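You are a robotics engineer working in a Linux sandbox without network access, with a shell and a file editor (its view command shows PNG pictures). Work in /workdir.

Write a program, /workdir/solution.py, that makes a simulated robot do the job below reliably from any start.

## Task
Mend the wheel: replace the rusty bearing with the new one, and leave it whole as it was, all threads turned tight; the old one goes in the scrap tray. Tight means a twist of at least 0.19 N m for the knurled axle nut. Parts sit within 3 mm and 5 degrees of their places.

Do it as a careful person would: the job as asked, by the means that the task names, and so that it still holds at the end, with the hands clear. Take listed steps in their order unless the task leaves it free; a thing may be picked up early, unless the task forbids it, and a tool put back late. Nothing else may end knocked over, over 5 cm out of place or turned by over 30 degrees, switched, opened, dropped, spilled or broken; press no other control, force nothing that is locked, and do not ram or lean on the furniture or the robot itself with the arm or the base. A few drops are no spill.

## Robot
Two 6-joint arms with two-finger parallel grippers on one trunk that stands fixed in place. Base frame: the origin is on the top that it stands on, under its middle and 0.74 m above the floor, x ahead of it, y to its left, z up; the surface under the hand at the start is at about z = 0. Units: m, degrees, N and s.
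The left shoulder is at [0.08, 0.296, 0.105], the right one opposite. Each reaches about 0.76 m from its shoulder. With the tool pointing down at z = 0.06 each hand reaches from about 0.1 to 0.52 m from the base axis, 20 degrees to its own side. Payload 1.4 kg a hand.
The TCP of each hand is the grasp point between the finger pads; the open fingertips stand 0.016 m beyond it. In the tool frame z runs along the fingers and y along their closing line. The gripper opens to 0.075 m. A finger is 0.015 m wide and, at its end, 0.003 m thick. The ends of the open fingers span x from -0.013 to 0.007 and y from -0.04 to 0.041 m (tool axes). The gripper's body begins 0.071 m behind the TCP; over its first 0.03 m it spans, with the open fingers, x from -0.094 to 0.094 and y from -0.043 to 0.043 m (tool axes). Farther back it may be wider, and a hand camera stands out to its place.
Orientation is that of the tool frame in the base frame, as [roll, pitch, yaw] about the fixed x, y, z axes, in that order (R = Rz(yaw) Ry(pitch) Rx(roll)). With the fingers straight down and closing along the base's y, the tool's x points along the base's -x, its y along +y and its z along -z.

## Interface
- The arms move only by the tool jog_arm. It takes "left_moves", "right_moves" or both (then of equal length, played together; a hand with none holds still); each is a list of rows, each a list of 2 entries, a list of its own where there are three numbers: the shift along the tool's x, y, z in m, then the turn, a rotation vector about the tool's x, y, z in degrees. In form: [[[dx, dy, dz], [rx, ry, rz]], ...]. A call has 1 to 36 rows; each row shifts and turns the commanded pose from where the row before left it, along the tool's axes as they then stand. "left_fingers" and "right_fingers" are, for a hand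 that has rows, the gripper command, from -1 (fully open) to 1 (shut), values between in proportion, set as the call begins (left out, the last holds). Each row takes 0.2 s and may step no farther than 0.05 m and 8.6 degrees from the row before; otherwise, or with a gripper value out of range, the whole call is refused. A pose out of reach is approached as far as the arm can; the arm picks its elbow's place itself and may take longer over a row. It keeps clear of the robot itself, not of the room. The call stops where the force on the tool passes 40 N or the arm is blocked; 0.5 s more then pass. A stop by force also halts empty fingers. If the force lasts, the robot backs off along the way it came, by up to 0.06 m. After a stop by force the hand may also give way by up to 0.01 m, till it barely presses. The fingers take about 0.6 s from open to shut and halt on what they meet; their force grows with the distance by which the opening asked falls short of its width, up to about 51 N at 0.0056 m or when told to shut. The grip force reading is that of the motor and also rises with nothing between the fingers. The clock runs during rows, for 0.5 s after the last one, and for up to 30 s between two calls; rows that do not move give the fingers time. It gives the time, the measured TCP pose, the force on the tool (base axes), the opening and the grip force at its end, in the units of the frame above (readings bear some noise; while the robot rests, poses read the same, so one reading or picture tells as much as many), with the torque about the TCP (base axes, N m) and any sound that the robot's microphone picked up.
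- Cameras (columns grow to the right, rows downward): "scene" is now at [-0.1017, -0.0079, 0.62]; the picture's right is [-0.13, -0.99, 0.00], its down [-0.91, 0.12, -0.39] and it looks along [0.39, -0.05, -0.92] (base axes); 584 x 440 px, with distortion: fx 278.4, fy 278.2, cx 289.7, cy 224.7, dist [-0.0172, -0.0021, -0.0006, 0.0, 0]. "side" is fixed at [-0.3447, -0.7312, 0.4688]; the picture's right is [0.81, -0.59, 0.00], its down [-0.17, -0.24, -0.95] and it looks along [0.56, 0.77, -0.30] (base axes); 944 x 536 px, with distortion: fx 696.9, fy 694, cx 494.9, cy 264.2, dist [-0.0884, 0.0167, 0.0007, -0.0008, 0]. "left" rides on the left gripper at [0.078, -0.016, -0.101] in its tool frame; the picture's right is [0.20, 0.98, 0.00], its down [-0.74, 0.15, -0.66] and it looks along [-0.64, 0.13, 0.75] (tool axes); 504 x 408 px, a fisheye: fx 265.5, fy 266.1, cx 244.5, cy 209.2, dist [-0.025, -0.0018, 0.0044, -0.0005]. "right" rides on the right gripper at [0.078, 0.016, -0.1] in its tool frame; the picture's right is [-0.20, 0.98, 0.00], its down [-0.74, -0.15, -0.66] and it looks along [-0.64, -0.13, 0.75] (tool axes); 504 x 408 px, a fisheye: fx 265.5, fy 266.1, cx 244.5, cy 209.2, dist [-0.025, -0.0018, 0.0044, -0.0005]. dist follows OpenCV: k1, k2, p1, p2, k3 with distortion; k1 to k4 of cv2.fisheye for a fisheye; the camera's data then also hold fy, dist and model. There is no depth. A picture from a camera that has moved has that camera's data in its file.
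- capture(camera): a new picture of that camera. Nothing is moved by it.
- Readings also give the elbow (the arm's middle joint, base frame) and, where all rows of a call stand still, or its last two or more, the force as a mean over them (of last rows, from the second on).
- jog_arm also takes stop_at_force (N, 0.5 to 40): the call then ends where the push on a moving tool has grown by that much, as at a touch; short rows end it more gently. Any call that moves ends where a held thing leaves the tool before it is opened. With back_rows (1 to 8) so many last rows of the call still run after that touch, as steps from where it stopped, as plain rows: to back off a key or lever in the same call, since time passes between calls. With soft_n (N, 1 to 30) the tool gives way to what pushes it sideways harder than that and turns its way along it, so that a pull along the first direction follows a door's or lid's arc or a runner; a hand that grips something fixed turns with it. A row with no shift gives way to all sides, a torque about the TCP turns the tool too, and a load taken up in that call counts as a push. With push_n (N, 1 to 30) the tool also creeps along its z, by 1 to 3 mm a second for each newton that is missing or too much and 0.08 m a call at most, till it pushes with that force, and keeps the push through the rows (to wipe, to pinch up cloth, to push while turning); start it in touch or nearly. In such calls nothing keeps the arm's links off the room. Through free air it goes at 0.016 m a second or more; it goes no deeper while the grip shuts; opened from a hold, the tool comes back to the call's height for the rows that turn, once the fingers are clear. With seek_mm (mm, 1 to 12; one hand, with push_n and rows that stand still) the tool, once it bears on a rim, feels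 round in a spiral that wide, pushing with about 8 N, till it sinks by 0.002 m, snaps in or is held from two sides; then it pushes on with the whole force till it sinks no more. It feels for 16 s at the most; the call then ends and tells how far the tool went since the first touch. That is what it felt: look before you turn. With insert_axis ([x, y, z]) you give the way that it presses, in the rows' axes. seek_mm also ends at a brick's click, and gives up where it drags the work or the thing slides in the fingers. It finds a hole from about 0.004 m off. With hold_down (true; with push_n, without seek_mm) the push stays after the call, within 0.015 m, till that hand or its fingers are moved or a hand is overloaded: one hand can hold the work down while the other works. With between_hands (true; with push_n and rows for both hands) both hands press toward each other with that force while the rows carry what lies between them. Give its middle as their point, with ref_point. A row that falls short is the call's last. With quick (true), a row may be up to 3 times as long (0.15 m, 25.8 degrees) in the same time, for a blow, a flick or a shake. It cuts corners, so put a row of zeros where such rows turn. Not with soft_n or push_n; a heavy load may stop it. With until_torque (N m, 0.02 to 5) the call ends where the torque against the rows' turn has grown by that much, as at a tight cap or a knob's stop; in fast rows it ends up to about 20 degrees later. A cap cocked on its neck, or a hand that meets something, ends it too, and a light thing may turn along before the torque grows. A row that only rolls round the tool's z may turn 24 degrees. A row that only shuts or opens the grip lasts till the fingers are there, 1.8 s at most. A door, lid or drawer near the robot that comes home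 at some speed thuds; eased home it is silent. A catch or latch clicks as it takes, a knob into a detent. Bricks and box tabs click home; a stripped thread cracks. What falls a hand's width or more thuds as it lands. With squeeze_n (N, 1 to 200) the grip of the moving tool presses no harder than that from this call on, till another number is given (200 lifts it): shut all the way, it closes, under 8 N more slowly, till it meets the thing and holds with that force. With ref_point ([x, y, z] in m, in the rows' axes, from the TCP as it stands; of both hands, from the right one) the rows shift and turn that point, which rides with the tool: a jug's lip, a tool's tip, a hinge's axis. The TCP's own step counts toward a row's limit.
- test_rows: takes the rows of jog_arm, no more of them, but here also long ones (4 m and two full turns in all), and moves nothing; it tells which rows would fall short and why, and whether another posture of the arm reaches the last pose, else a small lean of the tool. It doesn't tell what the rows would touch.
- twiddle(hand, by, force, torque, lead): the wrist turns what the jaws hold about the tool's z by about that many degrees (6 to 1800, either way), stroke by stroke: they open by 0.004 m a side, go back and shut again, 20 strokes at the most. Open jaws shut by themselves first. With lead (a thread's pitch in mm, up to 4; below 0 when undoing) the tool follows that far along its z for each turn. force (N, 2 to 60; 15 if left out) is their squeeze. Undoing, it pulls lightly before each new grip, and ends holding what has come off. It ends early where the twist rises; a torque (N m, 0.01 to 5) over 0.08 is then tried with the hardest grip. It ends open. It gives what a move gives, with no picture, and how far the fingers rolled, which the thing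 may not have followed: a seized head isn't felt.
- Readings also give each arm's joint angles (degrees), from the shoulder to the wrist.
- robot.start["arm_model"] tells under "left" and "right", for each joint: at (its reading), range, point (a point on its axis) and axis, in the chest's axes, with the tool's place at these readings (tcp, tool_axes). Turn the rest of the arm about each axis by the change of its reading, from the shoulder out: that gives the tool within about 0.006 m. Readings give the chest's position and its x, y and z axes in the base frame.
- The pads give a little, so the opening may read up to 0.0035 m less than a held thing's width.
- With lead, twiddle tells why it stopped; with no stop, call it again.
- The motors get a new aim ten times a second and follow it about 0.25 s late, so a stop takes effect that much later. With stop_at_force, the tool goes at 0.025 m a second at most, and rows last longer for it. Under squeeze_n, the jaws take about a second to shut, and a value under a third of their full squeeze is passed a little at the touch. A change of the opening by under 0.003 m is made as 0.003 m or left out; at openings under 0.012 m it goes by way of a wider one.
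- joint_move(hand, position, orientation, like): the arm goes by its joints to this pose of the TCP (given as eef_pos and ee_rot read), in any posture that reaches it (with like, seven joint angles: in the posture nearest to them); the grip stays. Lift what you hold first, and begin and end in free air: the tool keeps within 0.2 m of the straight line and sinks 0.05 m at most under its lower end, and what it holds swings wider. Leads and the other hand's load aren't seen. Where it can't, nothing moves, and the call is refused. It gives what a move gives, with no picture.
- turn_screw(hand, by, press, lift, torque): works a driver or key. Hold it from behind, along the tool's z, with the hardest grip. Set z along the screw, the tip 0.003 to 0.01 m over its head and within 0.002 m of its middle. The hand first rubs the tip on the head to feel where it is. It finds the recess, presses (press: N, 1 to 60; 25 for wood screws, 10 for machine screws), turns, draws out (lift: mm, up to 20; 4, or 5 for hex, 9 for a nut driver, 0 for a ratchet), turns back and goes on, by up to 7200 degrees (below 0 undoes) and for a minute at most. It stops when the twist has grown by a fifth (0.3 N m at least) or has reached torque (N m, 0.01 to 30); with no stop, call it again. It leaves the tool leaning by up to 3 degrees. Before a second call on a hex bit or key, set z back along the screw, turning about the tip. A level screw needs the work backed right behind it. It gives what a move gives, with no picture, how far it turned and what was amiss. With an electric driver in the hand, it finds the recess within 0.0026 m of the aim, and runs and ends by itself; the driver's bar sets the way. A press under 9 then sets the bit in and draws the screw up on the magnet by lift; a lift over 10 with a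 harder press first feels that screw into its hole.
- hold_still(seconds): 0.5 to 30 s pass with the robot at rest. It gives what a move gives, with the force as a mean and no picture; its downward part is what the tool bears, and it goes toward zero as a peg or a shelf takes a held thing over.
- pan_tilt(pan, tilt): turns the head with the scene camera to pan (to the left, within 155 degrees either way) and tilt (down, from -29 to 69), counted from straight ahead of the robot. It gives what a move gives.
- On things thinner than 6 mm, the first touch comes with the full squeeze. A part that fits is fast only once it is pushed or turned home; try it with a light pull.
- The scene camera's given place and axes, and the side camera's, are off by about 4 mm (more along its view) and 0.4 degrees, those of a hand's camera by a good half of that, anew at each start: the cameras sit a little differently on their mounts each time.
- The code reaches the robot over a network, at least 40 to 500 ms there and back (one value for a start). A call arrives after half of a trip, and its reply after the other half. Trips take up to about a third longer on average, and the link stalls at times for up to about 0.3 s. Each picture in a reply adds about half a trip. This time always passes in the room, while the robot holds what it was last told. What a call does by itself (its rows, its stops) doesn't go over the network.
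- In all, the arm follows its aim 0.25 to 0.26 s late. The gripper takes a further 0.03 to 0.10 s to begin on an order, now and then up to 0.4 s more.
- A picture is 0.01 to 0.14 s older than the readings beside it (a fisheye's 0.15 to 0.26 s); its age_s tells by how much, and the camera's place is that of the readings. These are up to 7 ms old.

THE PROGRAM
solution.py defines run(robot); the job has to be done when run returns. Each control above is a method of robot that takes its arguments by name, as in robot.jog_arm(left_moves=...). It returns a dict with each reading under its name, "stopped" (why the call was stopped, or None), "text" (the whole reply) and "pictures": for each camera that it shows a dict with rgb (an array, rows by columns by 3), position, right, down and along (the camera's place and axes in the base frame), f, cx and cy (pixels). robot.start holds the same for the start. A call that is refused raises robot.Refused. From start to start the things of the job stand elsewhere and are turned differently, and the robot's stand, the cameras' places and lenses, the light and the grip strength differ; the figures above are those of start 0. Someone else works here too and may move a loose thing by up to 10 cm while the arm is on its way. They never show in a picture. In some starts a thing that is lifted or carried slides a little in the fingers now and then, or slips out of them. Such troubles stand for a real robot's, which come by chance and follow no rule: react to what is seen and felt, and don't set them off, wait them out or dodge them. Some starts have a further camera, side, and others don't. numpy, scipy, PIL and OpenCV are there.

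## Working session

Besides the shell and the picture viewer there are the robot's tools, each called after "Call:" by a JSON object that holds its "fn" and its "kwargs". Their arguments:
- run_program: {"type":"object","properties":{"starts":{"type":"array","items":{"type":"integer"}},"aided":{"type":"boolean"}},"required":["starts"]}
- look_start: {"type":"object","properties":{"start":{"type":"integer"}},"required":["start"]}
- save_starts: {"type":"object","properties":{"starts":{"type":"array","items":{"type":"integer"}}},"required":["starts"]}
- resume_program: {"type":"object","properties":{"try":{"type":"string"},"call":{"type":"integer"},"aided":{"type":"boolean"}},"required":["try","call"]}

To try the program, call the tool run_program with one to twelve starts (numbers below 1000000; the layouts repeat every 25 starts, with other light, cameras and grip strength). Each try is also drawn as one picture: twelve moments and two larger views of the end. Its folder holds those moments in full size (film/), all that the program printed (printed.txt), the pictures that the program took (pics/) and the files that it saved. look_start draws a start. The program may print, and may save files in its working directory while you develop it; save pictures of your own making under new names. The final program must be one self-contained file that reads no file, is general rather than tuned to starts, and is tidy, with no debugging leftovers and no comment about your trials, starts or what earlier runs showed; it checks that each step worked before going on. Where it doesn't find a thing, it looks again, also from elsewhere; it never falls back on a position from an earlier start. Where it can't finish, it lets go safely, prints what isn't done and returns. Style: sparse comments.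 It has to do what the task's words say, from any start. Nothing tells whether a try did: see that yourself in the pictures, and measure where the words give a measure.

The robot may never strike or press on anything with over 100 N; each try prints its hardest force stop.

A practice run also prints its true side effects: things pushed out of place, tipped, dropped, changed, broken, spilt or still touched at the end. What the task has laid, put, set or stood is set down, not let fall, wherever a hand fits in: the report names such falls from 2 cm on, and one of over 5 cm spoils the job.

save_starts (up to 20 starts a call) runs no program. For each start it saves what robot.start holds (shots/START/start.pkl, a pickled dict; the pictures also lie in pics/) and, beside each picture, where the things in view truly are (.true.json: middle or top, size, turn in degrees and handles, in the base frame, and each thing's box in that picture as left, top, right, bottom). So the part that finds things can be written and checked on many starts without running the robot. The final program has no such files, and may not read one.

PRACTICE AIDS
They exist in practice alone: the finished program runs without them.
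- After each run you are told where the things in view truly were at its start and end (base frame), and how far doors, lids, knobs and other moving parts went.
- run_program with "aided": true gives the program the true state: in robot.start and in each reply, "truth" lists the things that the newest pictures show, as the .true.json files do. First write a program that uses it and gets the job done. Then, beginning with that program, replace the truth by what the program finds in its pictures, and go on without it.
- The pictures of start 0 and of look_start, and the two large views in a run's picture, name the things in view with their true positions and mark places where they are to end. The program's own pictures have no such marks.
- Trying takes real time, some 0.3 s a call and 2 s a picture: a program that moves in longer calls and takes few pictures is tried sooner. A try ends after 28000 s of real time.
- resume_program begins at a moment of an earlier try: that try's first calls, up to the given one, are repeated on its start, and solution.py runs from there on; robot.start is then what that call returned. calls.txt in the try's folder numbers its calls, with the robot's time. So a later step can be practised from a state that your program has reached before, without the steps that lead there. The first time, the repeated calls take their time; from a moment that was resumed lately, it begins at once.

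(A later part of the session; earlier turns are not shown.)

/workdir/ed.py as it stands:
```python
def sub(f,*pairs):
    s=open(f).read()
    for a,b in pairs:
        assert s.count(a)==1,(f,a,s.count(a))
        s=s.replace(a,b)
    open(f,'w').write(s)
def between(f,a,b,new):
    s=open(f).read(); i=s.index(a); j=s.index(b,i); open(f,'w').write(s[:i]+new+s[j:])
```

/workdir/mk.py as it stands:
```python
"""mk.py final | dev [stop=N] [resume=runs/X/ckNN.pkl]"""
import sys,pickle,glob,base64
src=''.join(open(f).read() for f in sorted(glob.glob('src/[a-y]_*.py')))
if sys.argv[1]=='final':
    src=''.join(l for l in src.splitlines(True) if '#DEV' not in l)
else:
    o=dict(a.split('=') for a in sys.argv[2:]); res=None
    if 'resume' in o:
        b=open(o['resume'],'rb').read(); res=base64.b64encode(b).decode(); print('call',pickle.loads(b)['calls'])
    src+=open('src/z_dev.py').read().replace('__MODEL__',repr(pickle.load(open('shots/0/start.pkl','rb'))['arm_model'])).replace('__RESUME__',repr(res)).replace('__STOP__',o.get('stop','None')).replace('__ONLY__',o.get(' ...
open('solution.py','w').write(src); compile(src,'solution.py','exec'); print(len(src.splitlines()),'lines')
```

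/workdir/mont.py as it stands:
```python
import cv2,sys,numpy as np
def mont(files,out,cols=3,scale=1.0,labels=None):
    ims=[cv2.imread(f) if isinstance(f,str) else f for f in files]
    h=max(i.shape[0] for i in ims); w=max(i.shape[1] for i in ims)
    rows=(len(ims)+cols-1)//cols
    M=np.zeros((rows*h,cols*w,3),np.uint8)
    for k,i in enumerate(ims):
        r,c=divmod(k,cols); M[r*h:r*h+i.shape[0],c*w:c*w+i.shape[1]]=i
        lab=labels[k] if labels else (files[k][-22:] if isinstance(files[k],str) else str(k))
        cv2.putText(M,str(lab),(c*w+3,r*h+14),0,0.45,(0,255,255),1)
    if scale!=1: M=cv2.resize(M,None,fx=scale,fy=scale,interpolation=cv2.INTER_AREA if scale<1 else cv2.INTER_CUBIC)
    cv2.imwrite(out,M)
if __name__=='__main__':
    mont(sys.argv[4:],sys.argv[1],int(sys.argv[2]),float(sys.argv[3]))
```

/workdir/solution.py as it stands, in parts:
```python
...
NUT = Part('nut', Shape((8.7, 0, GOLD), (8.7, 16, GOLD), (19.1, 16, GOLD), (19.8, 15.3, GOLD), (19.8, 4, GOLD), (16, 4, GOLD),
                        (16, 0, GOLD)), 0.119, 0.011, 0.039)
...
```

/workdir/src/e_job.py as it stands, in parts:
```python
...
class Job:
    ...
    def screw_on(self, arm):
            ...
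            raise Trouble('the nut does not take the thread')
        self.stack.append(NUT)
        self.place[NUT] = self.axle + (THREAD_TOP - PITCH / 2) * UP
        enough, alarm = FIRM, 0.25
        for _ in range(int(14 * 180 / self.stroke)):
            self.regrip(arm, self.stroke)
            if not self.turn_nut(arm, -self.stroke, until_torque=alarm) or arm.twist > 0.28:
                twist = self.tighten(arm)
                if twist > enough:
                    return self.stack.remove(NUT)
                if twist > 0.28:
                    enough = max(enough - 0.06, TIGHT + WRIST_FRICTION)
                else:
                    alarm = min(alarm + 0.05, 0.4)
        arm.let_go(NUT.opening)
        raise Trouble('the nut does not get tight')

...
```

Call:
{"fn": "run_program", "kwargs": {"starts": [262,263,264,265,266,267,269,270,271,272,273,274]}}

```text
start 262: the program ran to its end; ended at 1135 s after 568 calls; force stops 0; side effects: none; picture: runs/078_start262/film.png
truly, at the start (base frame, m): bearing middle [0.274, -0.05, 0.008], turned 133.0 degrees; sack truck wheel middle [0.165, 0.1, 0.071], turned -90.0 degrees; bearing middle [0.165, 0.1, 0.1], turned -90.0 degrees; spacer collar middle [0.165, 0.1, 0.113], turned -90.0 degrees; knurled axle nut middle [0.165, 0.1, 0.127], turned -90.0 degrees; hub cap middle [0.165, 0.1, 0.144], turned -90.0 degrees; scrap tray inside top [0.26, -0.17, 0.004], turned -90.0 degrees; leaflet middle [0.444, 0.143, 0.133], turned -88.0 degrees; scrap tray middle [0.26, -0.17, 0.018], turned -90.0 degrees
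truly, at the end (base frame, m): bearing middle [0.165, 0.1, 0.042], turned -83.0 degrees; sack truck wheel middle [0.165, 0.1, 0.071], turned -90.0 degrees; bearing middle [0.165, 0.1, 0.1], turned -90.0 degrees; spacer collar middle [0.165, 0.1, 0.113], turned -91.0 degrees; knurled axle nut middle [0.165, 0.1, 0.127], turned -112.0 degrees; hub cap middle [0.165, 0.1, 0.144], turned -91.0 degrees; rusty bearing middle [0.256, -0.171, 0.012], turned -42.0 degrees; scrap tray inside top [0.26, -0.17, 0.004], turned -90.0 degrees; scrap tray middle [0.26, -0.17, 0.018], turned -90.0 degrees; bolt keep middle [0.315, 0.8, 0.012], turned -86.0 degrees; leaflet middle [0.444, 0.143, 0.133], turned -88.0 degrees
truly, parts that move: way bar (green end pushed in: it drives in; red: o slides from -5 (shut) to 5 (open) mm: 5 at the start, 5 to 5 on the way, 5 at the end; electric cross screwdriver shaft turns from 0 (shut) to 360 (open) degrees: -0 at the start, -0 to -0 on the way, -0 at the end
nut: the nut slipped out
new bearing: the new bearing slipped out
The wheel is mended.

start 263: the program ran to its end; ended at 1336 s after 732 calls; force stops 0; side effects: none; picture: runs/078_start263/film.png
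truly, at the start (base frame, m): bearing middle [0.028, -0.146, 0.008], turned -109.0 degrees; sack truck wheel middle [0.165, -0.05, 0.071], turned -90.0 degrees; bearing middle [0.165, -0.05, 0.1], turned -90.0 degrees; spacer collar middle [0.165, -0.05, 0.113], turned -90.0 degrees; knurled axle nut middle [0.165, -0.05, 0.127], turned -90.0 degrees; hub cap middle [0.165, -0.05, 0.144], turned -90.0 degrees; scrap tray inside top [0.26, -0.32, 0.004], turned -90.0 degrees; scrap tray middle [0.26, -0.32, 0.018], turned -90.0 degrees; leaflet middle [0.437, 0.033, 0.133], turned -109.0 degrees; deadbolt middle [0.665, -0.11, 0.01], turned -11.0 degrees; bolt keep middle [0.315, 0.65, 0.012], turned -86.0 degrees; way bar (green end pushed in: it drives in; red: o middle [0.514, 0.713, 0.108], slid to 0.005 (shut -0.005, open 0.005); electric cross screwdriver middle [0.519, 0.713, 0.159], turned -90.0 degrees; electric cross screwdriver shaft middle [0.52, 0.713, 0.055], turned to -0.0 degrees (shut 0.0, open 360.0); door key middle [0.429, 0.735, 0.042], turned -90.0 degrees
truly, at the end (base frame, m): bearing middle [0.165, -0.05, 0.042], turned 12.0 degrees; sack truck wheel middle [0.165, -0.051, 0.071], turned -90.0 degrees; bearing middle [0.165, -0.05, 0.1], turned -90.0 degrees; spacer collar middle [0.165, -0.05, 0.113], turned -90.0 degrees; knurled axle nut middle [0.165, -0.05, 0.127], turned -102.0 degrees; hub cap middle [0.165, -0.05, 0.144], turned -89.0 degrees; rusty bearing middle [0.256, -0.319, 0.012], turned -32.0 degrees; scrap tray inside top [0.26, -0.32, 0.004], turned -90.0 degrees; scrap tray middle [0.26, -0.32, 0.018], turned -90.0 degrees; bolt keep middle [0.315, 0.65, 0.012], turned -86.0 degrees; leaflet middle [0.437, 0.033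, 0.133], turned -109.0 degrees; lock cover middle [0.305, 0.79, 0.007], turned -90.0 degrees; door key middle [0.429, 0.735, 0.042], turned -90.0 degrees; electric cross screwdriver middle [0.519, 0.713, 0.159], turned -90.0 degrees; way bar (green end pushed in: it drives in; red: o middle [0.514, 0.713, 0.108], slid to 0.005 (shut -0.005, open 0.005)
truly, parts that move: way bar (green end pushed in: it drives in; red: o slides from -5 (shut) to 5 (open) mm: 5 at the start, 5 to 5 on the way, 5 at the end; electric cross screwdriver shaft turns from 0 (shut) to 360 (open) degrees: -0 at the start, -0 to -0 on the way, -0 at the end
The wheel is mended.

start 264: the program ran to its end; ended at 969 s after 508 calls; force stops 0; side effects: none; picture: runs/078_start264/film.png
truly, at the start (base frame, m): bearing middle [0.11, -0.102, 0.008], turned 122.0 degrees; sack truck wheel middle [0.165, 0.05, 0.071], turned -90.0 degrees; bearing middle [0.165, 0.05, 0.1], turned -90.0 degrees; spacer collar middle [0.165, 0.05, 0.113], turned -90.0 degrees; knurled axle nut middle [0.165, 0.05, 0.127], turned -90.0 degrees; hub cap middle [0.165, 0.05, 0.144], turned -90.0 degrees; scrap tray inside top [0.26, -0.22, 0.004], turned -90.0 degrees; scrap tray middle [0.26, -0.22, 0.018], turned -90.0 degrees; leaflet middle [0.487, -0.048, 0.133], turned -89.0 degrees; deadbolt middle [0.665, -0.01, 0.01], turned -11.0 degrees
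truly, at the end (base frame, m): bearing middle [0.165, 0.05, 0.042], turned 53.0 degrees; sack truck wheel middle [0.166, 0.05, 0.071], turned -89.0 degrees; bearing middle [0.165, 0.05, 0.1], turned -81.0 degrees; spacer collar middle [0.165, 0.05, 0.113], turned -90.0 degrees; knurled axle nut middle [0.165, 0.05, 0.127], turned -111.0 degrees; hub cap middle [0.165, 0.05, 0.144], turned -91.0 degrees; rusty bearing middle [0.258, -0.225, 0.012], turned -43.0 degrees; scrap tray inside top [0.26, -0.22, 0.004], turned -90.0 degrees; scrap tray middle [0.26, -0.22, 0.018], turned -90.0 degrees; leaflet middle [0.487, -0.048, 0.133], turned -89.0 degrees; bolt keep middle [0.315, 0.75, 0.012], turned -86.0 degrees
truly, parts that move: way bar (green end pushed in: it drives in; red: o slides from -5 (shut) to 5 (open) mm: 5 at the start, 5 to 5 on the way, 5 at the end; electric cross screwdriver shaft turns from 0 (shut) to 360 (open) degrees: -0 at the start, -0 to -0 on the way, -0 at the end
The wheel is mended.

start 265: the program ran to its end; ended at 1101 s after 492 calls; force stops 0; side effects: none; picture: runs/078_start265/film.png
truly, at the start (base frame, m): bearing middle [0.133, -0.099, 0.008], turned -135.0 degrees; sack truck wheel middle [0.165, 0.05, 0.071], turned -90.0 degrees; bearing middle [0.165, 0.05, 0.1], turned -90.0 degrees; spacer collar middle [0.165, 0.05, 0.113], turned -90.0 degrees; knurled axle nut middle [0.165, 0.05, 0.127], turned -90.0 degrees; hub cap middle [0.165, 0.05, 0.144], turned -90.0 degrees; scrap tray inside top [0.26, -0.22, 0.004], turned -90.0 degrees; scrap tray middle [0.26, -0.22, 0.018], turned -90.0 degrees; leaflet middle [0.488, 0.015, 0.133], turned -90.0 degrees
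truly, at the end (base frame, m): bearing middle [0.165, 0.05, 0.042], turned 150.0 degrees; sack truck wheel middle [0.165, 0.049, 0.071], turned -90.0 degrees; bearing middle [0.165, 0.05, 0.1], turned -90.0 degrees; spacer collar middle [0.165, 0.05, 0.113], turned -88.0 degrees; knurled axle nut middle [0.165, 0.05, 0.127], turned -2.0 degrees; hub cap middle [0.165, 0.05, 0.144], turned -90.0 degrees; rusty bearing middle [0.256, -0.226, 0.012], turned -45.0 degrees; scrap tray inside top [0.26, -0.22, 0.004], turned -90.0 degrees; scrap tray middle [0.26, -0.22, 0.018], turned -90.0 degrees; bolt keep middle [0.315, 0.75, 0.012], turned -86.0 degrees; leaflet middle [0.488, 0.015, 0.133], turned -90.0 degrees
truly, parts that move: way bar (green end pushed in: it drives in; red: o slides from -5 (shut) to 5 (open) mm: 5 at the start, 5 to 5 on the way, 5 at the end; electric cross screwdriver shaft turns from 0 (shut) to 360 (open) degrees: -0 at the start, -0 to -0 on the way, -0 at the end
The wheel is mended.

start 266: the program ran to its end; ended at 1217 s after 520 calls; force stops 0; side effects: none; picture: runs/078_start266/film.png
truly, at the start (base frame, m): bearing middle [0.018, -0.125, 0.008], turned 39.0 degrees; sack truck wheel middle [0.165, 0.05, 0.071], turned -90.0 degrees; bearing middle [0.165, 0.05, 0.1], turned -90.0 degrees; spacer collar middle [0.165, 0.05, 0.113], turned -90.0 degrees; knurled axle nut middle [0.165, 0.05, 0.127], turned -90.0 degrees; hub cap middle [0.165, 0.05, 0.144], turned -90.0 degrees; scrap tray inside top [0.19, -0.098, 0.004], turned -89.0 degrees; leaflet middle [0.417, 0.129, 0.133], turned -86.0 degrees; scrap tray middle [0.19, -0.098, 0.018], turned -89.0 degrees; deadbolt middle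 [0.665, -0.01, 0.01], turned -11.0 degrees
truly, at the end (base frame, m): bearing middle [0.165, 0.05, 0.042], turned 157.0 degrees; sack truck wheel middle [0.165, 0.05, 0.071], turned -88.0 degrees; bearing middle [0.165, 0.05, 0.1], turned -89.0 degrees; spacer collar middle [0.165, 0.05, 0.113], turned -88.0 degrees; knurled axle nut middle [0.165, 0.05, 0.127], turned -48.0 degrees; hub cap middle [0.165, 0.05, 0.144], turned -88.0 degrees; rusty bearing middle [0.188, -0.101, 0.012], turned -47.0 degrees; scrap tray inside top [0.19, -0.098, 0.004], turned -89.0 degrees; scrap tray middle [0.19, -0.098, 0.018], turned -89.0 degrees; bolt keep middle [0.315, 0.75, 0.012], turned -86.0 degrees
truly, parts that move: way bar (green end pushed in: it drives in; red: o slides from -5 (shut) to 5 (open) mm: 5 at the start, 5 to 5 on the way, 5 at the end; electric cross screwdriver shaft turns from 0 (shut) to 360 (open) degrees: -0 at the start, -0 to -0 on the way, -0 at the end
The wheel is mended.

start 267: the program ran to its end; ended at 1097 s after 526 calls; force stops 0; side effects: none; picture: runs/078_start267/film.png
truly, at the start (base frame, m): bearing middle [-0.003, -0.113, 0.008], turned -132.0 degrees; sack truck wheel middle [0.165, -0.05, 0.071], turned -90.0 degrees; bearing middle [0.165, -0.05, 0.1], turned -90.0 degrees; spacer collar middle [0.165, -0.05, 0.113], turned -90.0 degrees; knurled axle nut middle [0.165, -0.05, 0.127], turned -90.0 degrees; hub cap middle [0.165, -0.05, 0.144], turned -90.0 degrees; scrap tray inside top [0.26, -0.32, 0.004], turned -90.0 degrees; scrap tray middle [0.26, -0.32, 0.018], turned -90.0 degrees; leaflet middle [0.447, -0.079, 0.133], turned -85.0 degrees; bolt keep middle [0.315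, 0.65, 0.012], turned -86.0 degrees; way bar (green end pushed in: it drives in; red: o middle [0.514, 0.713, 0.108], slid to 0.005 (shut -0.005, open 0.005); electric cross screwdriver middle [0.519, 0.713, 0.159], turned -90.0 degrees; deadbolt middle [0.665, -0.11, 0.01], turned -11.0 degrees; electric cross screwdriver shaft middle [0.52, 0.713, 0.055], turned to -0.0 degrees (shut 0.0, open 360.0); door key middle [0.429, 0.735, 0.042], turned -90.0 degrees
truly, at the end (base frame, m): bearing middle [0.165, -0.05, 0.042], turned -60.0 degrees; sack truck wheel middle [0.164, -0.051, 0.071], turned -90.0 degrees; bearing middle [0.165, -0.05, 0.1], turned -91.0 degrees; spacer collar middle [0.165, -0.05, 0.113], turned -92.0 degrees; knurled axle nut middle [0.165, -0.05, 0.127], turned -11.0 degrees; hub cap middle [0.165, -0.05, 0.144], turned -91.0 degrees; rusty bearing middle [0.264, -0.32, 0.012], turned -122.0 degrees; scrap tray inside top [0.26, -0.32, 0.004], turned -90.0 degrees; scrap tray middle [0.26, -0.32, 0.018], turned -90.0 degrees; bolt keep middle [0.315, 0.65, 0.012], turned -86.0 degrees; leaflet middle [0.447, -0.079, 0.133], turned -85.0 degrees; lock cover middle [0.305, 0.79, 0.007], turned -90.0 degrees; electric cross screwdriver middle [0.519, 0.713, 0.159], turned -90.0 degrees; way bar (green end pushed in: it drives in; red: o middle [0.514, 0.713, 0.108], slid to 0.005 (shut -0.005, open 0.005)
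truly, parts that move: way bar (green end pushed in: it drives in; red: o slides from -5 (shut) to 5 (open) mm: 5 at the start, 5 to 5 on the way, 5 at the end; electric cross screwdriver shaft turns from 0 (shut) to 360 (open) degrees: -0 at the start, -0 to -0 on the way, -0 at the end
The wheel is mended.

start 269: the program ran to its end; ended at 1100 s after 522 calls; force stops 0; side effects: none; picture: runs/078_start269/film.png
truly, at the start (base frame, m): bearing middle [0.116, -0.018, 0.008], turned 152.0 degrees; sack truck wheel middle [0.165, 0.1, 0.071], turned -90.0 degrees; bearing middle [0.165, 0.1, 0.1], turned -90.0 degrees; spacer collar middle [0.165, 0.1, 0.113], turned -90.0 degrees; knurled axle nut middle [0.165, 0.1, 0.127], turned -90.0 degrees; hub cap middle [0.165, 0.1, 0.144], turned -90.0 degrees; scrap tray inside top [0.26, -0.17, 0.004], turned -90.0 degrees; leaflet middle [0.396, 0.149, 0.133], turned -98.0 degrees; scrap tray middle [0.26, -0.17, 0.018], turned -90.0 degrees
truly, at the end (base frame, m): bearing middle [0.165, 0.1, 0.042], turned 109.0 degrees; sack truck wheel middle [0.165, 0.1, 0.071], turned -79.0 degrees; bearing middle [0.165, 0.1, 0.1], turned -91.0 degrees; spacer collar middle [0.165, 0.1, 0.113], turned -90.0 degrees; knurled axle nut middle [0.165, 0.1, 0.127], turned -87.0 degrees; hub cap middle [0.165, 0.1, 0.144], turned -88.0 degrees; rusty bearing middle [0.258, -0.171, 0.012], turned -43.0 degrees; scrap tray inside top [0.26, -0.17, 0.004], turned -90.0 degrees; scrap tray middle [0.26, -0.17, 0.018], turned -90.0 degrees; bolt keep middle [0.315, 0.8, 0.012], turned -86.0 degrees; leaflet middle [0.396, 0.149, 0.133], turned -98.0 degrees
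truly, parts that move: way bar (green end pushed in: it drives in; red: o slides from -5 (shut) to 5 (open) mm: 5 at the start, 5 to 5 on the way, 5 at the end; electric cross screwdriver shaft turns from 0 (shut) to 360 (open) degrees: -0 at the start, -0 to -0 on the way, -0 at the end
The wheel is mended.

start 270: the program ran to its end; ended at 1025 s after 504 calls; force stops 0; side effects: none; picture: runs/078_start270/film.png
truly, at the start (base frame, m): bearing middle [0.142, -0.122, 0.008], turned -156.0 degrees; sack truck wheel middle [0.165, 0.05, 0.071], turned -90.0 degrees; bearing middle [0.165, 0.05, 0.1], turned -90.0 degrees; spacer collar middle [0.165, 0.05, 0.113], turned -90.0 degrees; knurled axle nut middle [0.165, 0.05, 0.127], turned -90.0 degrees; hub cap middle [0.165, 0.05, 0.144], turned -90.0 degrees; scrap tray inside top [0.26, -0.22, 0.004], turned -90.0 degrees; scrap tray middle [0.26, -0.22, 0.018], turned -90.0 degrees; leaflet middle [0.46, 0.113, 0.133], turned -87.0 degrees; deadbolt middle [0.665, -0.01, 0.01], turned -11.0 degrees
truly, at the end (base frame, m): bearing middle [0.165, 0.05, 0.042], turned 3.0 degrees; sack truck wheel middle [0.166, 0.049, 0.071], turned -91.0 degrees; bearing middle [0.165, 0.05, 0.1], turned -95.0 degrees; spacer collar middle [0.165, 0.05, 0.113], turned -90.0 degrees; knurled axle nut middle [0.165, 0.05, 0.127], turned 27.0 degrees; hub cap middle [0.165, 0.05, 0.144], turned -90.0 degrees; rusty bearing middle [0.255, -0.225, 0.012], turned -44.0 degrees; scrap tray inside top [0.26, -0.22, 0.004], turned -90.0 degrees; scrap tray middle [0.26, -0.22, 0.018], turned -90.0 degrees; bolt keep middle [0.315, 0.75, 0.012], turned -86.0 degrees
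truly, parts that move: electric cross screwdriver shaft turns from 0 (shut) to 360 (open) degrees: -0 at the start, -0 to -0 on the way, -0 at the end; way bar (green end pushed in: it drives in; red: o slides from -5 (shut) to 5 (open) mm: 5 at the start, 5 to 5 on the way, 5 at the end
The wheel is mended.

start 271: the program ran to its end; ended at 1260 s after 613 calls; force stops 0; side effects: none; picture: runs/078_start271/film.png
truly, at the start (base frame, m): bearing middle [0.182, -0.126, 0.008], turned 97.0 degrees; sack truck wheel middle [0.165, 0.0, 0.071], turned -90.0 degrees; bearing middle [0.165, 0.0, 0.1], turned -90.0 degrees; spacer collar middle [0.165, 0.0, 0.113], turned -90.0 degrees; knurled axle nut middle [0.165, 0.0, 0.127], turned -90.0 degrees; hub cap middle [0.165, 0.0, 0.144], turned -90.0 degrees; scrap tray inside top [0.26, -0.27, 0.004], turned -90.0 degrees; scrap tray middle [0.26, -0.27, 0.018], turned -90.0 degrees; leaflet middle [0.446, 0.089, 0.133], turned -87.0 degrees; deadbolt middle [0.665, -0.06, 0.01], turned -11.0 degrees; bolt keep middle [0.315, 0.7, 0.012], turned -86.0 degrees
truly, at the end (base frame, m): sack truck wheel middle [0.165, 0.0, 0.071], turned -89.0 degrees; bearing middle [0.165, 0.0, 0.1], turned -86.0 degrees; spacer collar middle [0.165, 0.0, 0.113], turned -86.0 degrees; knurled axle nut middle [0.165, 0.0, 0.127], turned -13.0 degrees; hub cap middle [0.165, 0.0, 0.144], turned -91.0 degrees; rusty bearing middle [0.26, -0.274, 0.012], turned -41.0 degrees; scrap tray inside top [0.26, -0.27, 0.004], turned -90.0 degrees; scrap tray middle [0.26, -0.27, 0.018], turned -90.0 degrees; bolt keep middle [0.315, 0.7, 0.012], turned -86.0 degrees; leaflet middle [0.446, 0.089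, 0.133], turned -87.0 degrees
truly, parts that move: way bar (green end pushed in: it drives in; red: o slides from -5 (shut) to 5 (open) mm: 5 at the start, 5 to 5 on the way, 5 at the end; electric cross screwdriver shaft turns from 0 (shut) to 360 (open) degrees: -0 at the start, -0 to -0 on the way, -0 at the end
new bearing: the new bearing slipped out
The wheel is mended.

start 272: the program ran to its end; ended at 1092 s after 621 calls; force stops 0; side effects: none; picture: runs/078_start272/film.png
truly, at the start (base frame, m): bearing middle [0.13, -0.129, 0.008], turned 9.0 degrees; sack truck wheel middle [0.165, 0.1, 0.071], turned -90.0 degrees; bearing middle [0.165, 0.1, 0.1], turned -90.0 degrees; spacer collar middle [0.165, 0.1, 0.113], turned -90.0 degrees; knurled axle nut middle [0.165, 0.1, 0.127], turned -90.0 degrees; hub cap middle [0.165, 0.1, 0.144], turned -90.0 degrees; scrap tray inside top [0.26, -0.17, 0.004], turned -90.0 degrees; leaflet middle [0.447, 0.159, 0.133], turned -98.0 degrees; scrap tray middle [0.26, -0.17, 0.018], turned -90.0 degrees
truly, at the end (base frame, m): bearing middle [0.165, 0.1, 0.042], turned -104.0 degrees; sack truck wheel middle [0.165, 0.1, 0.071], turned -87.0 degrees; bearing middle [0.165, 0.1, 0.1], turned -91.0 degrees; spacer collar middle [0.165, 0.1, 0.113], turned -90.0 degrees; knurled axle nut middle [0.165, 0.1, 0.127], turned -92.0 degrees; hub cap middle [0.165, 0.1, 0.144], turned -91.0 degrees; rusty bearing middle [0.259, -0.175, 0.012], turned -41.0 degrees; scrap tray inside top [0.26, -0.17, 0.004], turned -90.0 degrees; scrap tray middle [0.26, -0.17, 0.018], turned -90.0 degrees; bolt keep middle [0.315, 0.8, 0.012], turned -86.0 degrees; leaflet middle [0.447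, 0.159, 0.133], turned -98.0 degrees
truly, parts that move: way bar (green end pushed in: it drives in; red: o slides from -5 (shut) to 5 (open) mm: 5 at the start, 5 to 5 on the way, 5 at the end; electric cross screwdriver shaft turns from 0 (shut) to 360 (open) degrees: -0 at the start, -0 to -0 on the way, -0 at the end
new bearing: the new bearing slipped out
nut: the nut slipped out
The wheel is mended.

start 273: the program ran to its end; ended at 983 s after 497 calls; force stops 0; side effects: none; picture: runs/078_start273/film.png
truly, at the start (base frame, m): bearing middle [0.065, -0.111, 0.008], turned 42.0 degrees; sack truck wheel middle [0.165, 0.05, 0.071], turned -90.0 degrees; bearing middle [0.165, 0.05, 0.1], turned -90.0 degrees; spacer collar middle [0.165, 0.05, 0.113], turned -90.0 degrees; knurled axle nut middle [0.165, 0.05, 0.127], turned -90.0 degrees; hub cap middle [0.165, 0.05, 0.144], turned -90.0 degrees; scrap tray inside top [0.26, -0.22, 0.004], turned -90.0 degrees; scrap tray middle [0.26, -0.22, 0.018], turned -90.0 degrees; leaflet middle [0.477, -0.072, 0.133], turned -90.0 degrees; deadbolt middle [0.665, -0.01, 0.01], turned -11.0 degrees
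truly, at the end (base frame, m): bearing middle [0.165, 0.05, 0.042], turned -30.0 degrees; sack truck wheel middle [0.165, 0.049, 0.071], turned -89.0 degrees; bearing middle [0.165, 0.05, 0.1], turned -89.0 degrees; spacer collar middle [0.165, 0.05, 0.113], turned -90.0 degrees; knurled axle nut middle [0.165, 0.05, 0.127], turned -27.0 degrees; hub cap middle [0.165, 0.05, 0.144], turned -90.0 degrees; rusty bearing middle [0.258, -0.221, 0.012], turned -34.0 degrees; scrap tray inside top [0.26, -0.22, 0.004], turned -90.0 degrees; scrap tray middle [0.26, -0.22, 0.018], turned -90.0 degrees; leaflet middle [0.477, -0.072, 0.133], turned -90.0 degrees; bolt keep middle [0.315, 0.75, 0.012], turned -86.0 degrees
truly, parts that move: way bar (green end pushed in: it drives in; red: o slides from -5 (shut) to 5 (open) mm: 5 at the start, 5 to 5 on the way, 5 at the end; electric cross screwdriver shaft turns from 0 (shut) to 360 (open) degrees: -0 at the start, -0 to -0 on the way, -0 at the end
The wheel is mended.

start 274: the program ran to its end; ended at 1099 s after 536 calls; force stops 0; side effects: none; picture: runs/078_start274/film.png
truly, at the start (base frame, m): bearing middle [0.133, -0.077, 0.008], turned -75.0 degrees; sack truck wheel middle [0.165, 0.05, 0.071], turned -90.0 degrees; bearing middle [0.165, 0.05, 0.1], turned -90.0 degrees; spacer collar middle [0.165, 0.05, 0.113], turned -90.0 degrees; knurled axle nut middle [0.165, 0.05, 0.127], turned -90.0 degrees; hub cap middle [0.165, 0.05, 0.144], turned -90.0 degrees; scrap tray inside top [0.26, -0.22, 0.004], turned -90.0 degrees; scrap tray middle [0.26, -0.22, 0.018], turned -90.0 degrees; leaflet middle [0.421, 0.12, 0.133], turned -96.0 degrees; deadbolt middle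 [0.665, -0.01, 0.01], turned -11.0 degrees
truly, at the end (base frame, m): bearing middle [0.165, 0.05, 0.042], turned -131.0 degrees; sack truck wheel middle [0.165, 0.049, 0.071], turned -89.0 degrees; bearing middle [0.165, 0.05, 0.1], turned -54.0 degrees; spacer collar middle [0.165, 0.05, 0.113], turned -89.0 degrees; knurled axle nut middle [0.165, 0.05, 0.127], turned -49.0 degrees; hub cap middle [0.165, 0.05, 0.144], turned -91.0 degrees; rusty bearing middle [0.26, -0.223, 0.012], turned -43.0 degrees; scrap tray inside top [0.26, -0.22, 0.004], turned -90.0 degrees; scrap tray middle [0.26, -0.22, 0.018], turned -90.0 degrees; bolt keep middle [0.315, 0.75, 0.012], turned -86.0 degrees
truly, parts that move: way bar (green end pushed in: it drives in; red: o slides from -5 (shut) to 5 (open) mm: 5 at the start, 5 to 5 on the way, 5 at the end; electric cross screwdriver shaft turns from 0 (shut) to 360 (open) degrees: -0 at the start, -0 to -0 on the way, -0 at the end
The wheel is mended.
```

```bash
cd /workdir; cmp solution.py old/final_078.py && cmp solution.py runs/078_start271/solution.py && echo "solution.py is the tested file"; cat runs/078_start271/printed.txt; ls runs/078_start271/pics | grep png | sort -n | tr '\n' ' '
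```

```text
solution.py is the tested file
new bearing: the new bearing slipped out
The wheel is mended.
000_left.png 000_right.png 000_scene.png 000_side.png 006_left.png 012_right.png 017_scene.png 021_right.png 022_right.png 025_right.png 032_left.png 033_left.png 036_left.png 040_left.png 045_left.png 046_left.png 048_left.png 053_left.png 057_left.png 066_left.png 071_left.png 072_left.png 074_left.png 197_left.png 200_left.png 206_left.png 211_left.png 212_left.png 214_left.png 218_left.png 221_left.png 228_left.png 232_left.png 233_left.png 235_left.png 240_left.png 243_left.png 249_left.png 254_left.png 255_left.png 257_left.png 261_left.png 264_left.png 271_left.png 281_right.png 282_right.png 284_right.png 289_right.png 292_right.png 300_right.png 301_right.png 307_right.png 310_right.png 314_right.png 323_right.png 326_right.png 329_right.png 332_right.png 338_right.png 341_right.png 347_right.png 351_right.png 360_right.png 363_right.png 364_right.png 371_right.png 376_right.png 379_right.png 383_right.png 388_right.png 409_right.png 418_left.png 420_left.png 425_left.png 428_left.png 443_left.png 451_left.png 454_left.png 458_left.png 461_left.png 463_left.png 478_left.png 485_left.png 488_left.png 492_left.png 495_left.png 498_left.png 508_left.png 515_left.png 518_left.png 522_left.png 526_left.png 528_left.png 640_left.png 647_left.png 650_left.png 654_left.png 657_left.png 659_left.png 667_left.png 
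```

View /workdir/runs/078_start271/film.png

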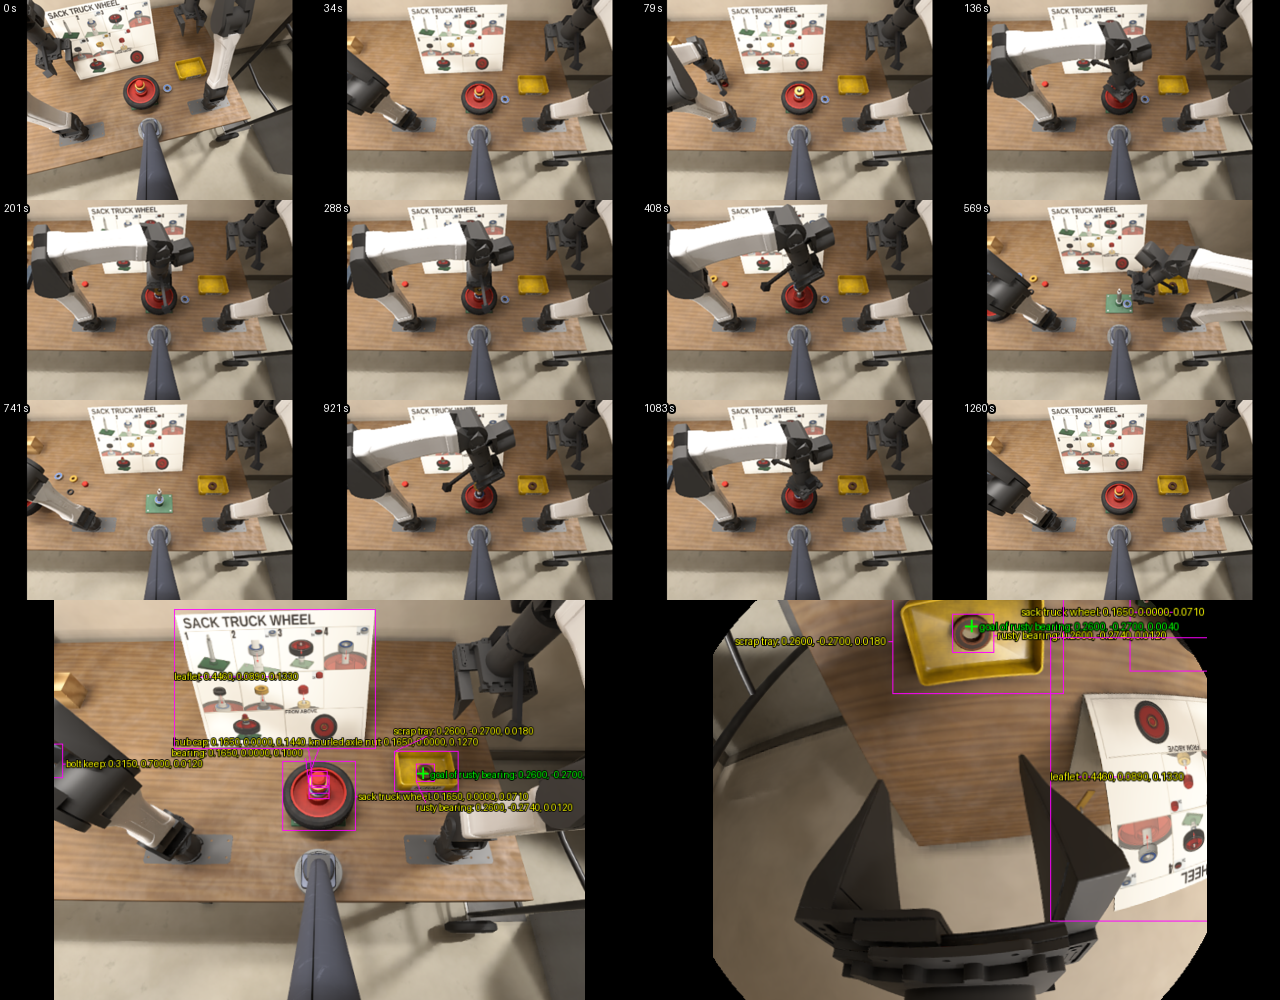

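```bash
cd /workdir; python3 - <<'E'
import cv2
from mont import mont
ns=['310_right','314_right','323_right','379_right','409_right','667_left']
mont([cv2.imread(f'runs/078_start271/pics/{n}.png') for n in ns],'m.png',3,0.9,ns)
E
grep -n "" runs/078_start271/calls.txt | sed -n '272,292p' | cut -d: -f2 | tr '\n' ';'; echo; grep -h "tighten" runs/073_*/log.txt | awk '{print $5}' | sort -n | tail -3; for r in runs/073_*; do echo -n "$(grep tighten $r/log.txt | tail -1 | awk '{print $5}') "; done
```

```text
272 531.0 s jog_arm;273 531.2 s capture;274 531.6 s test_rows;275 538.1 s jog_arm;276 539.0 s jog_arm;277 540.5 s jog_arm;278 541.4 s joint_move;279 541.6 s test_rows;280 544.9 s jog_arm;281 545.1 s capture;282 545.5 s test_rows;283 551.0 s jog_arm;284 551.2 s capture;285 554.1 s test_rows;286 557.0 s jog_arm;287 557.1 s capture;288 560.7 s test_rows;289 564.8 s jog_arm;290 565.0 s capture;291 569.3 s test_rows;292 573.4 s jog_arm;
0.79
0.80
0.82
0.80 0.70 0.65 0.67 0.82 0.65 0.61 0.61 0.62 0.72 0.65 0.79 
```

View /workdir/m.png

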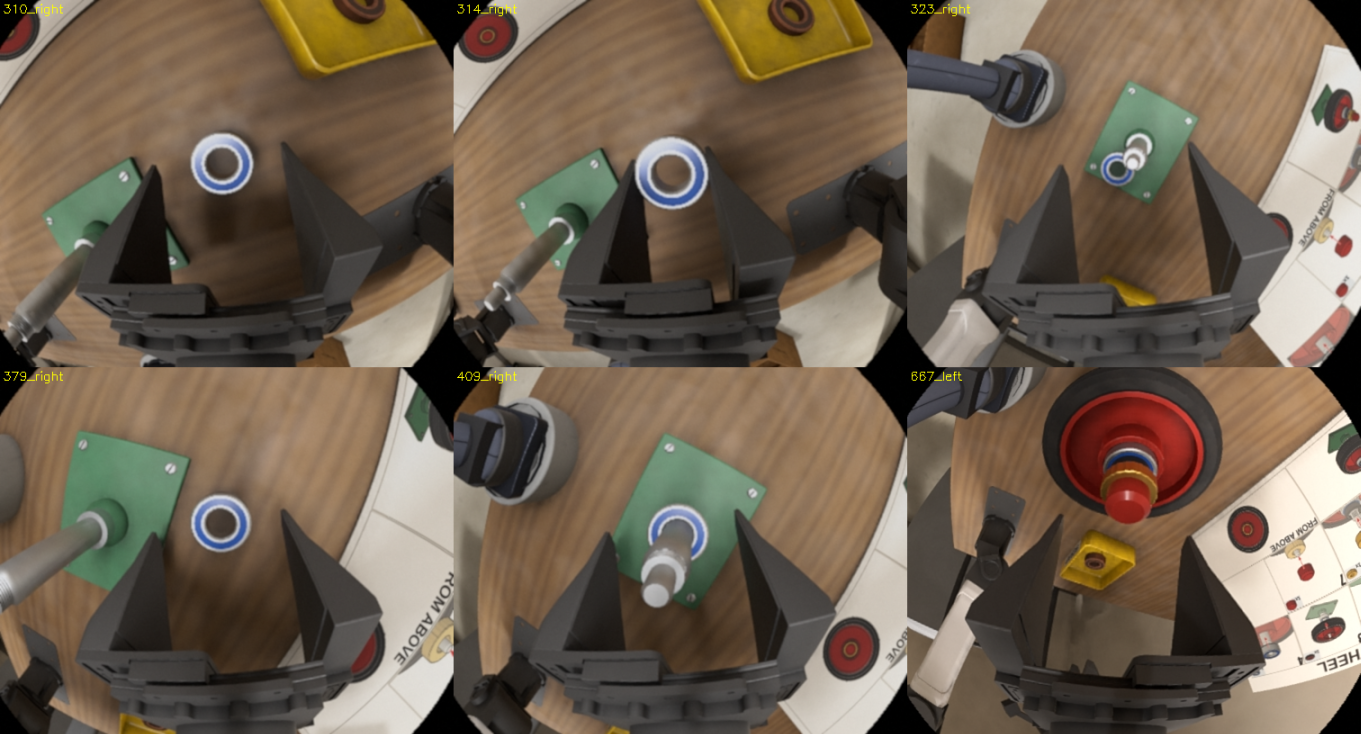

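```bash
cd /workdir; python3 - <<'E'
from ed import *
sub('src/e_job.py',("""                if twist > enough:
                    return self.stack.remove(NUT)
""","""                if twist > enough:
                    print(f'The nut stands firm at a twist of {twist:.2f} N m.')
                    return self.stack.remove(NUT)
"""))
E
python3 mk.py final; diff old/final_078.py solution.py; cp solution.py old/final_079.py; cp -r src old/src_079
```

```text
1685 lines
1499a1500
>                     print(f'The nut stands firm at a twist of {twist:.2f} N m.')
```

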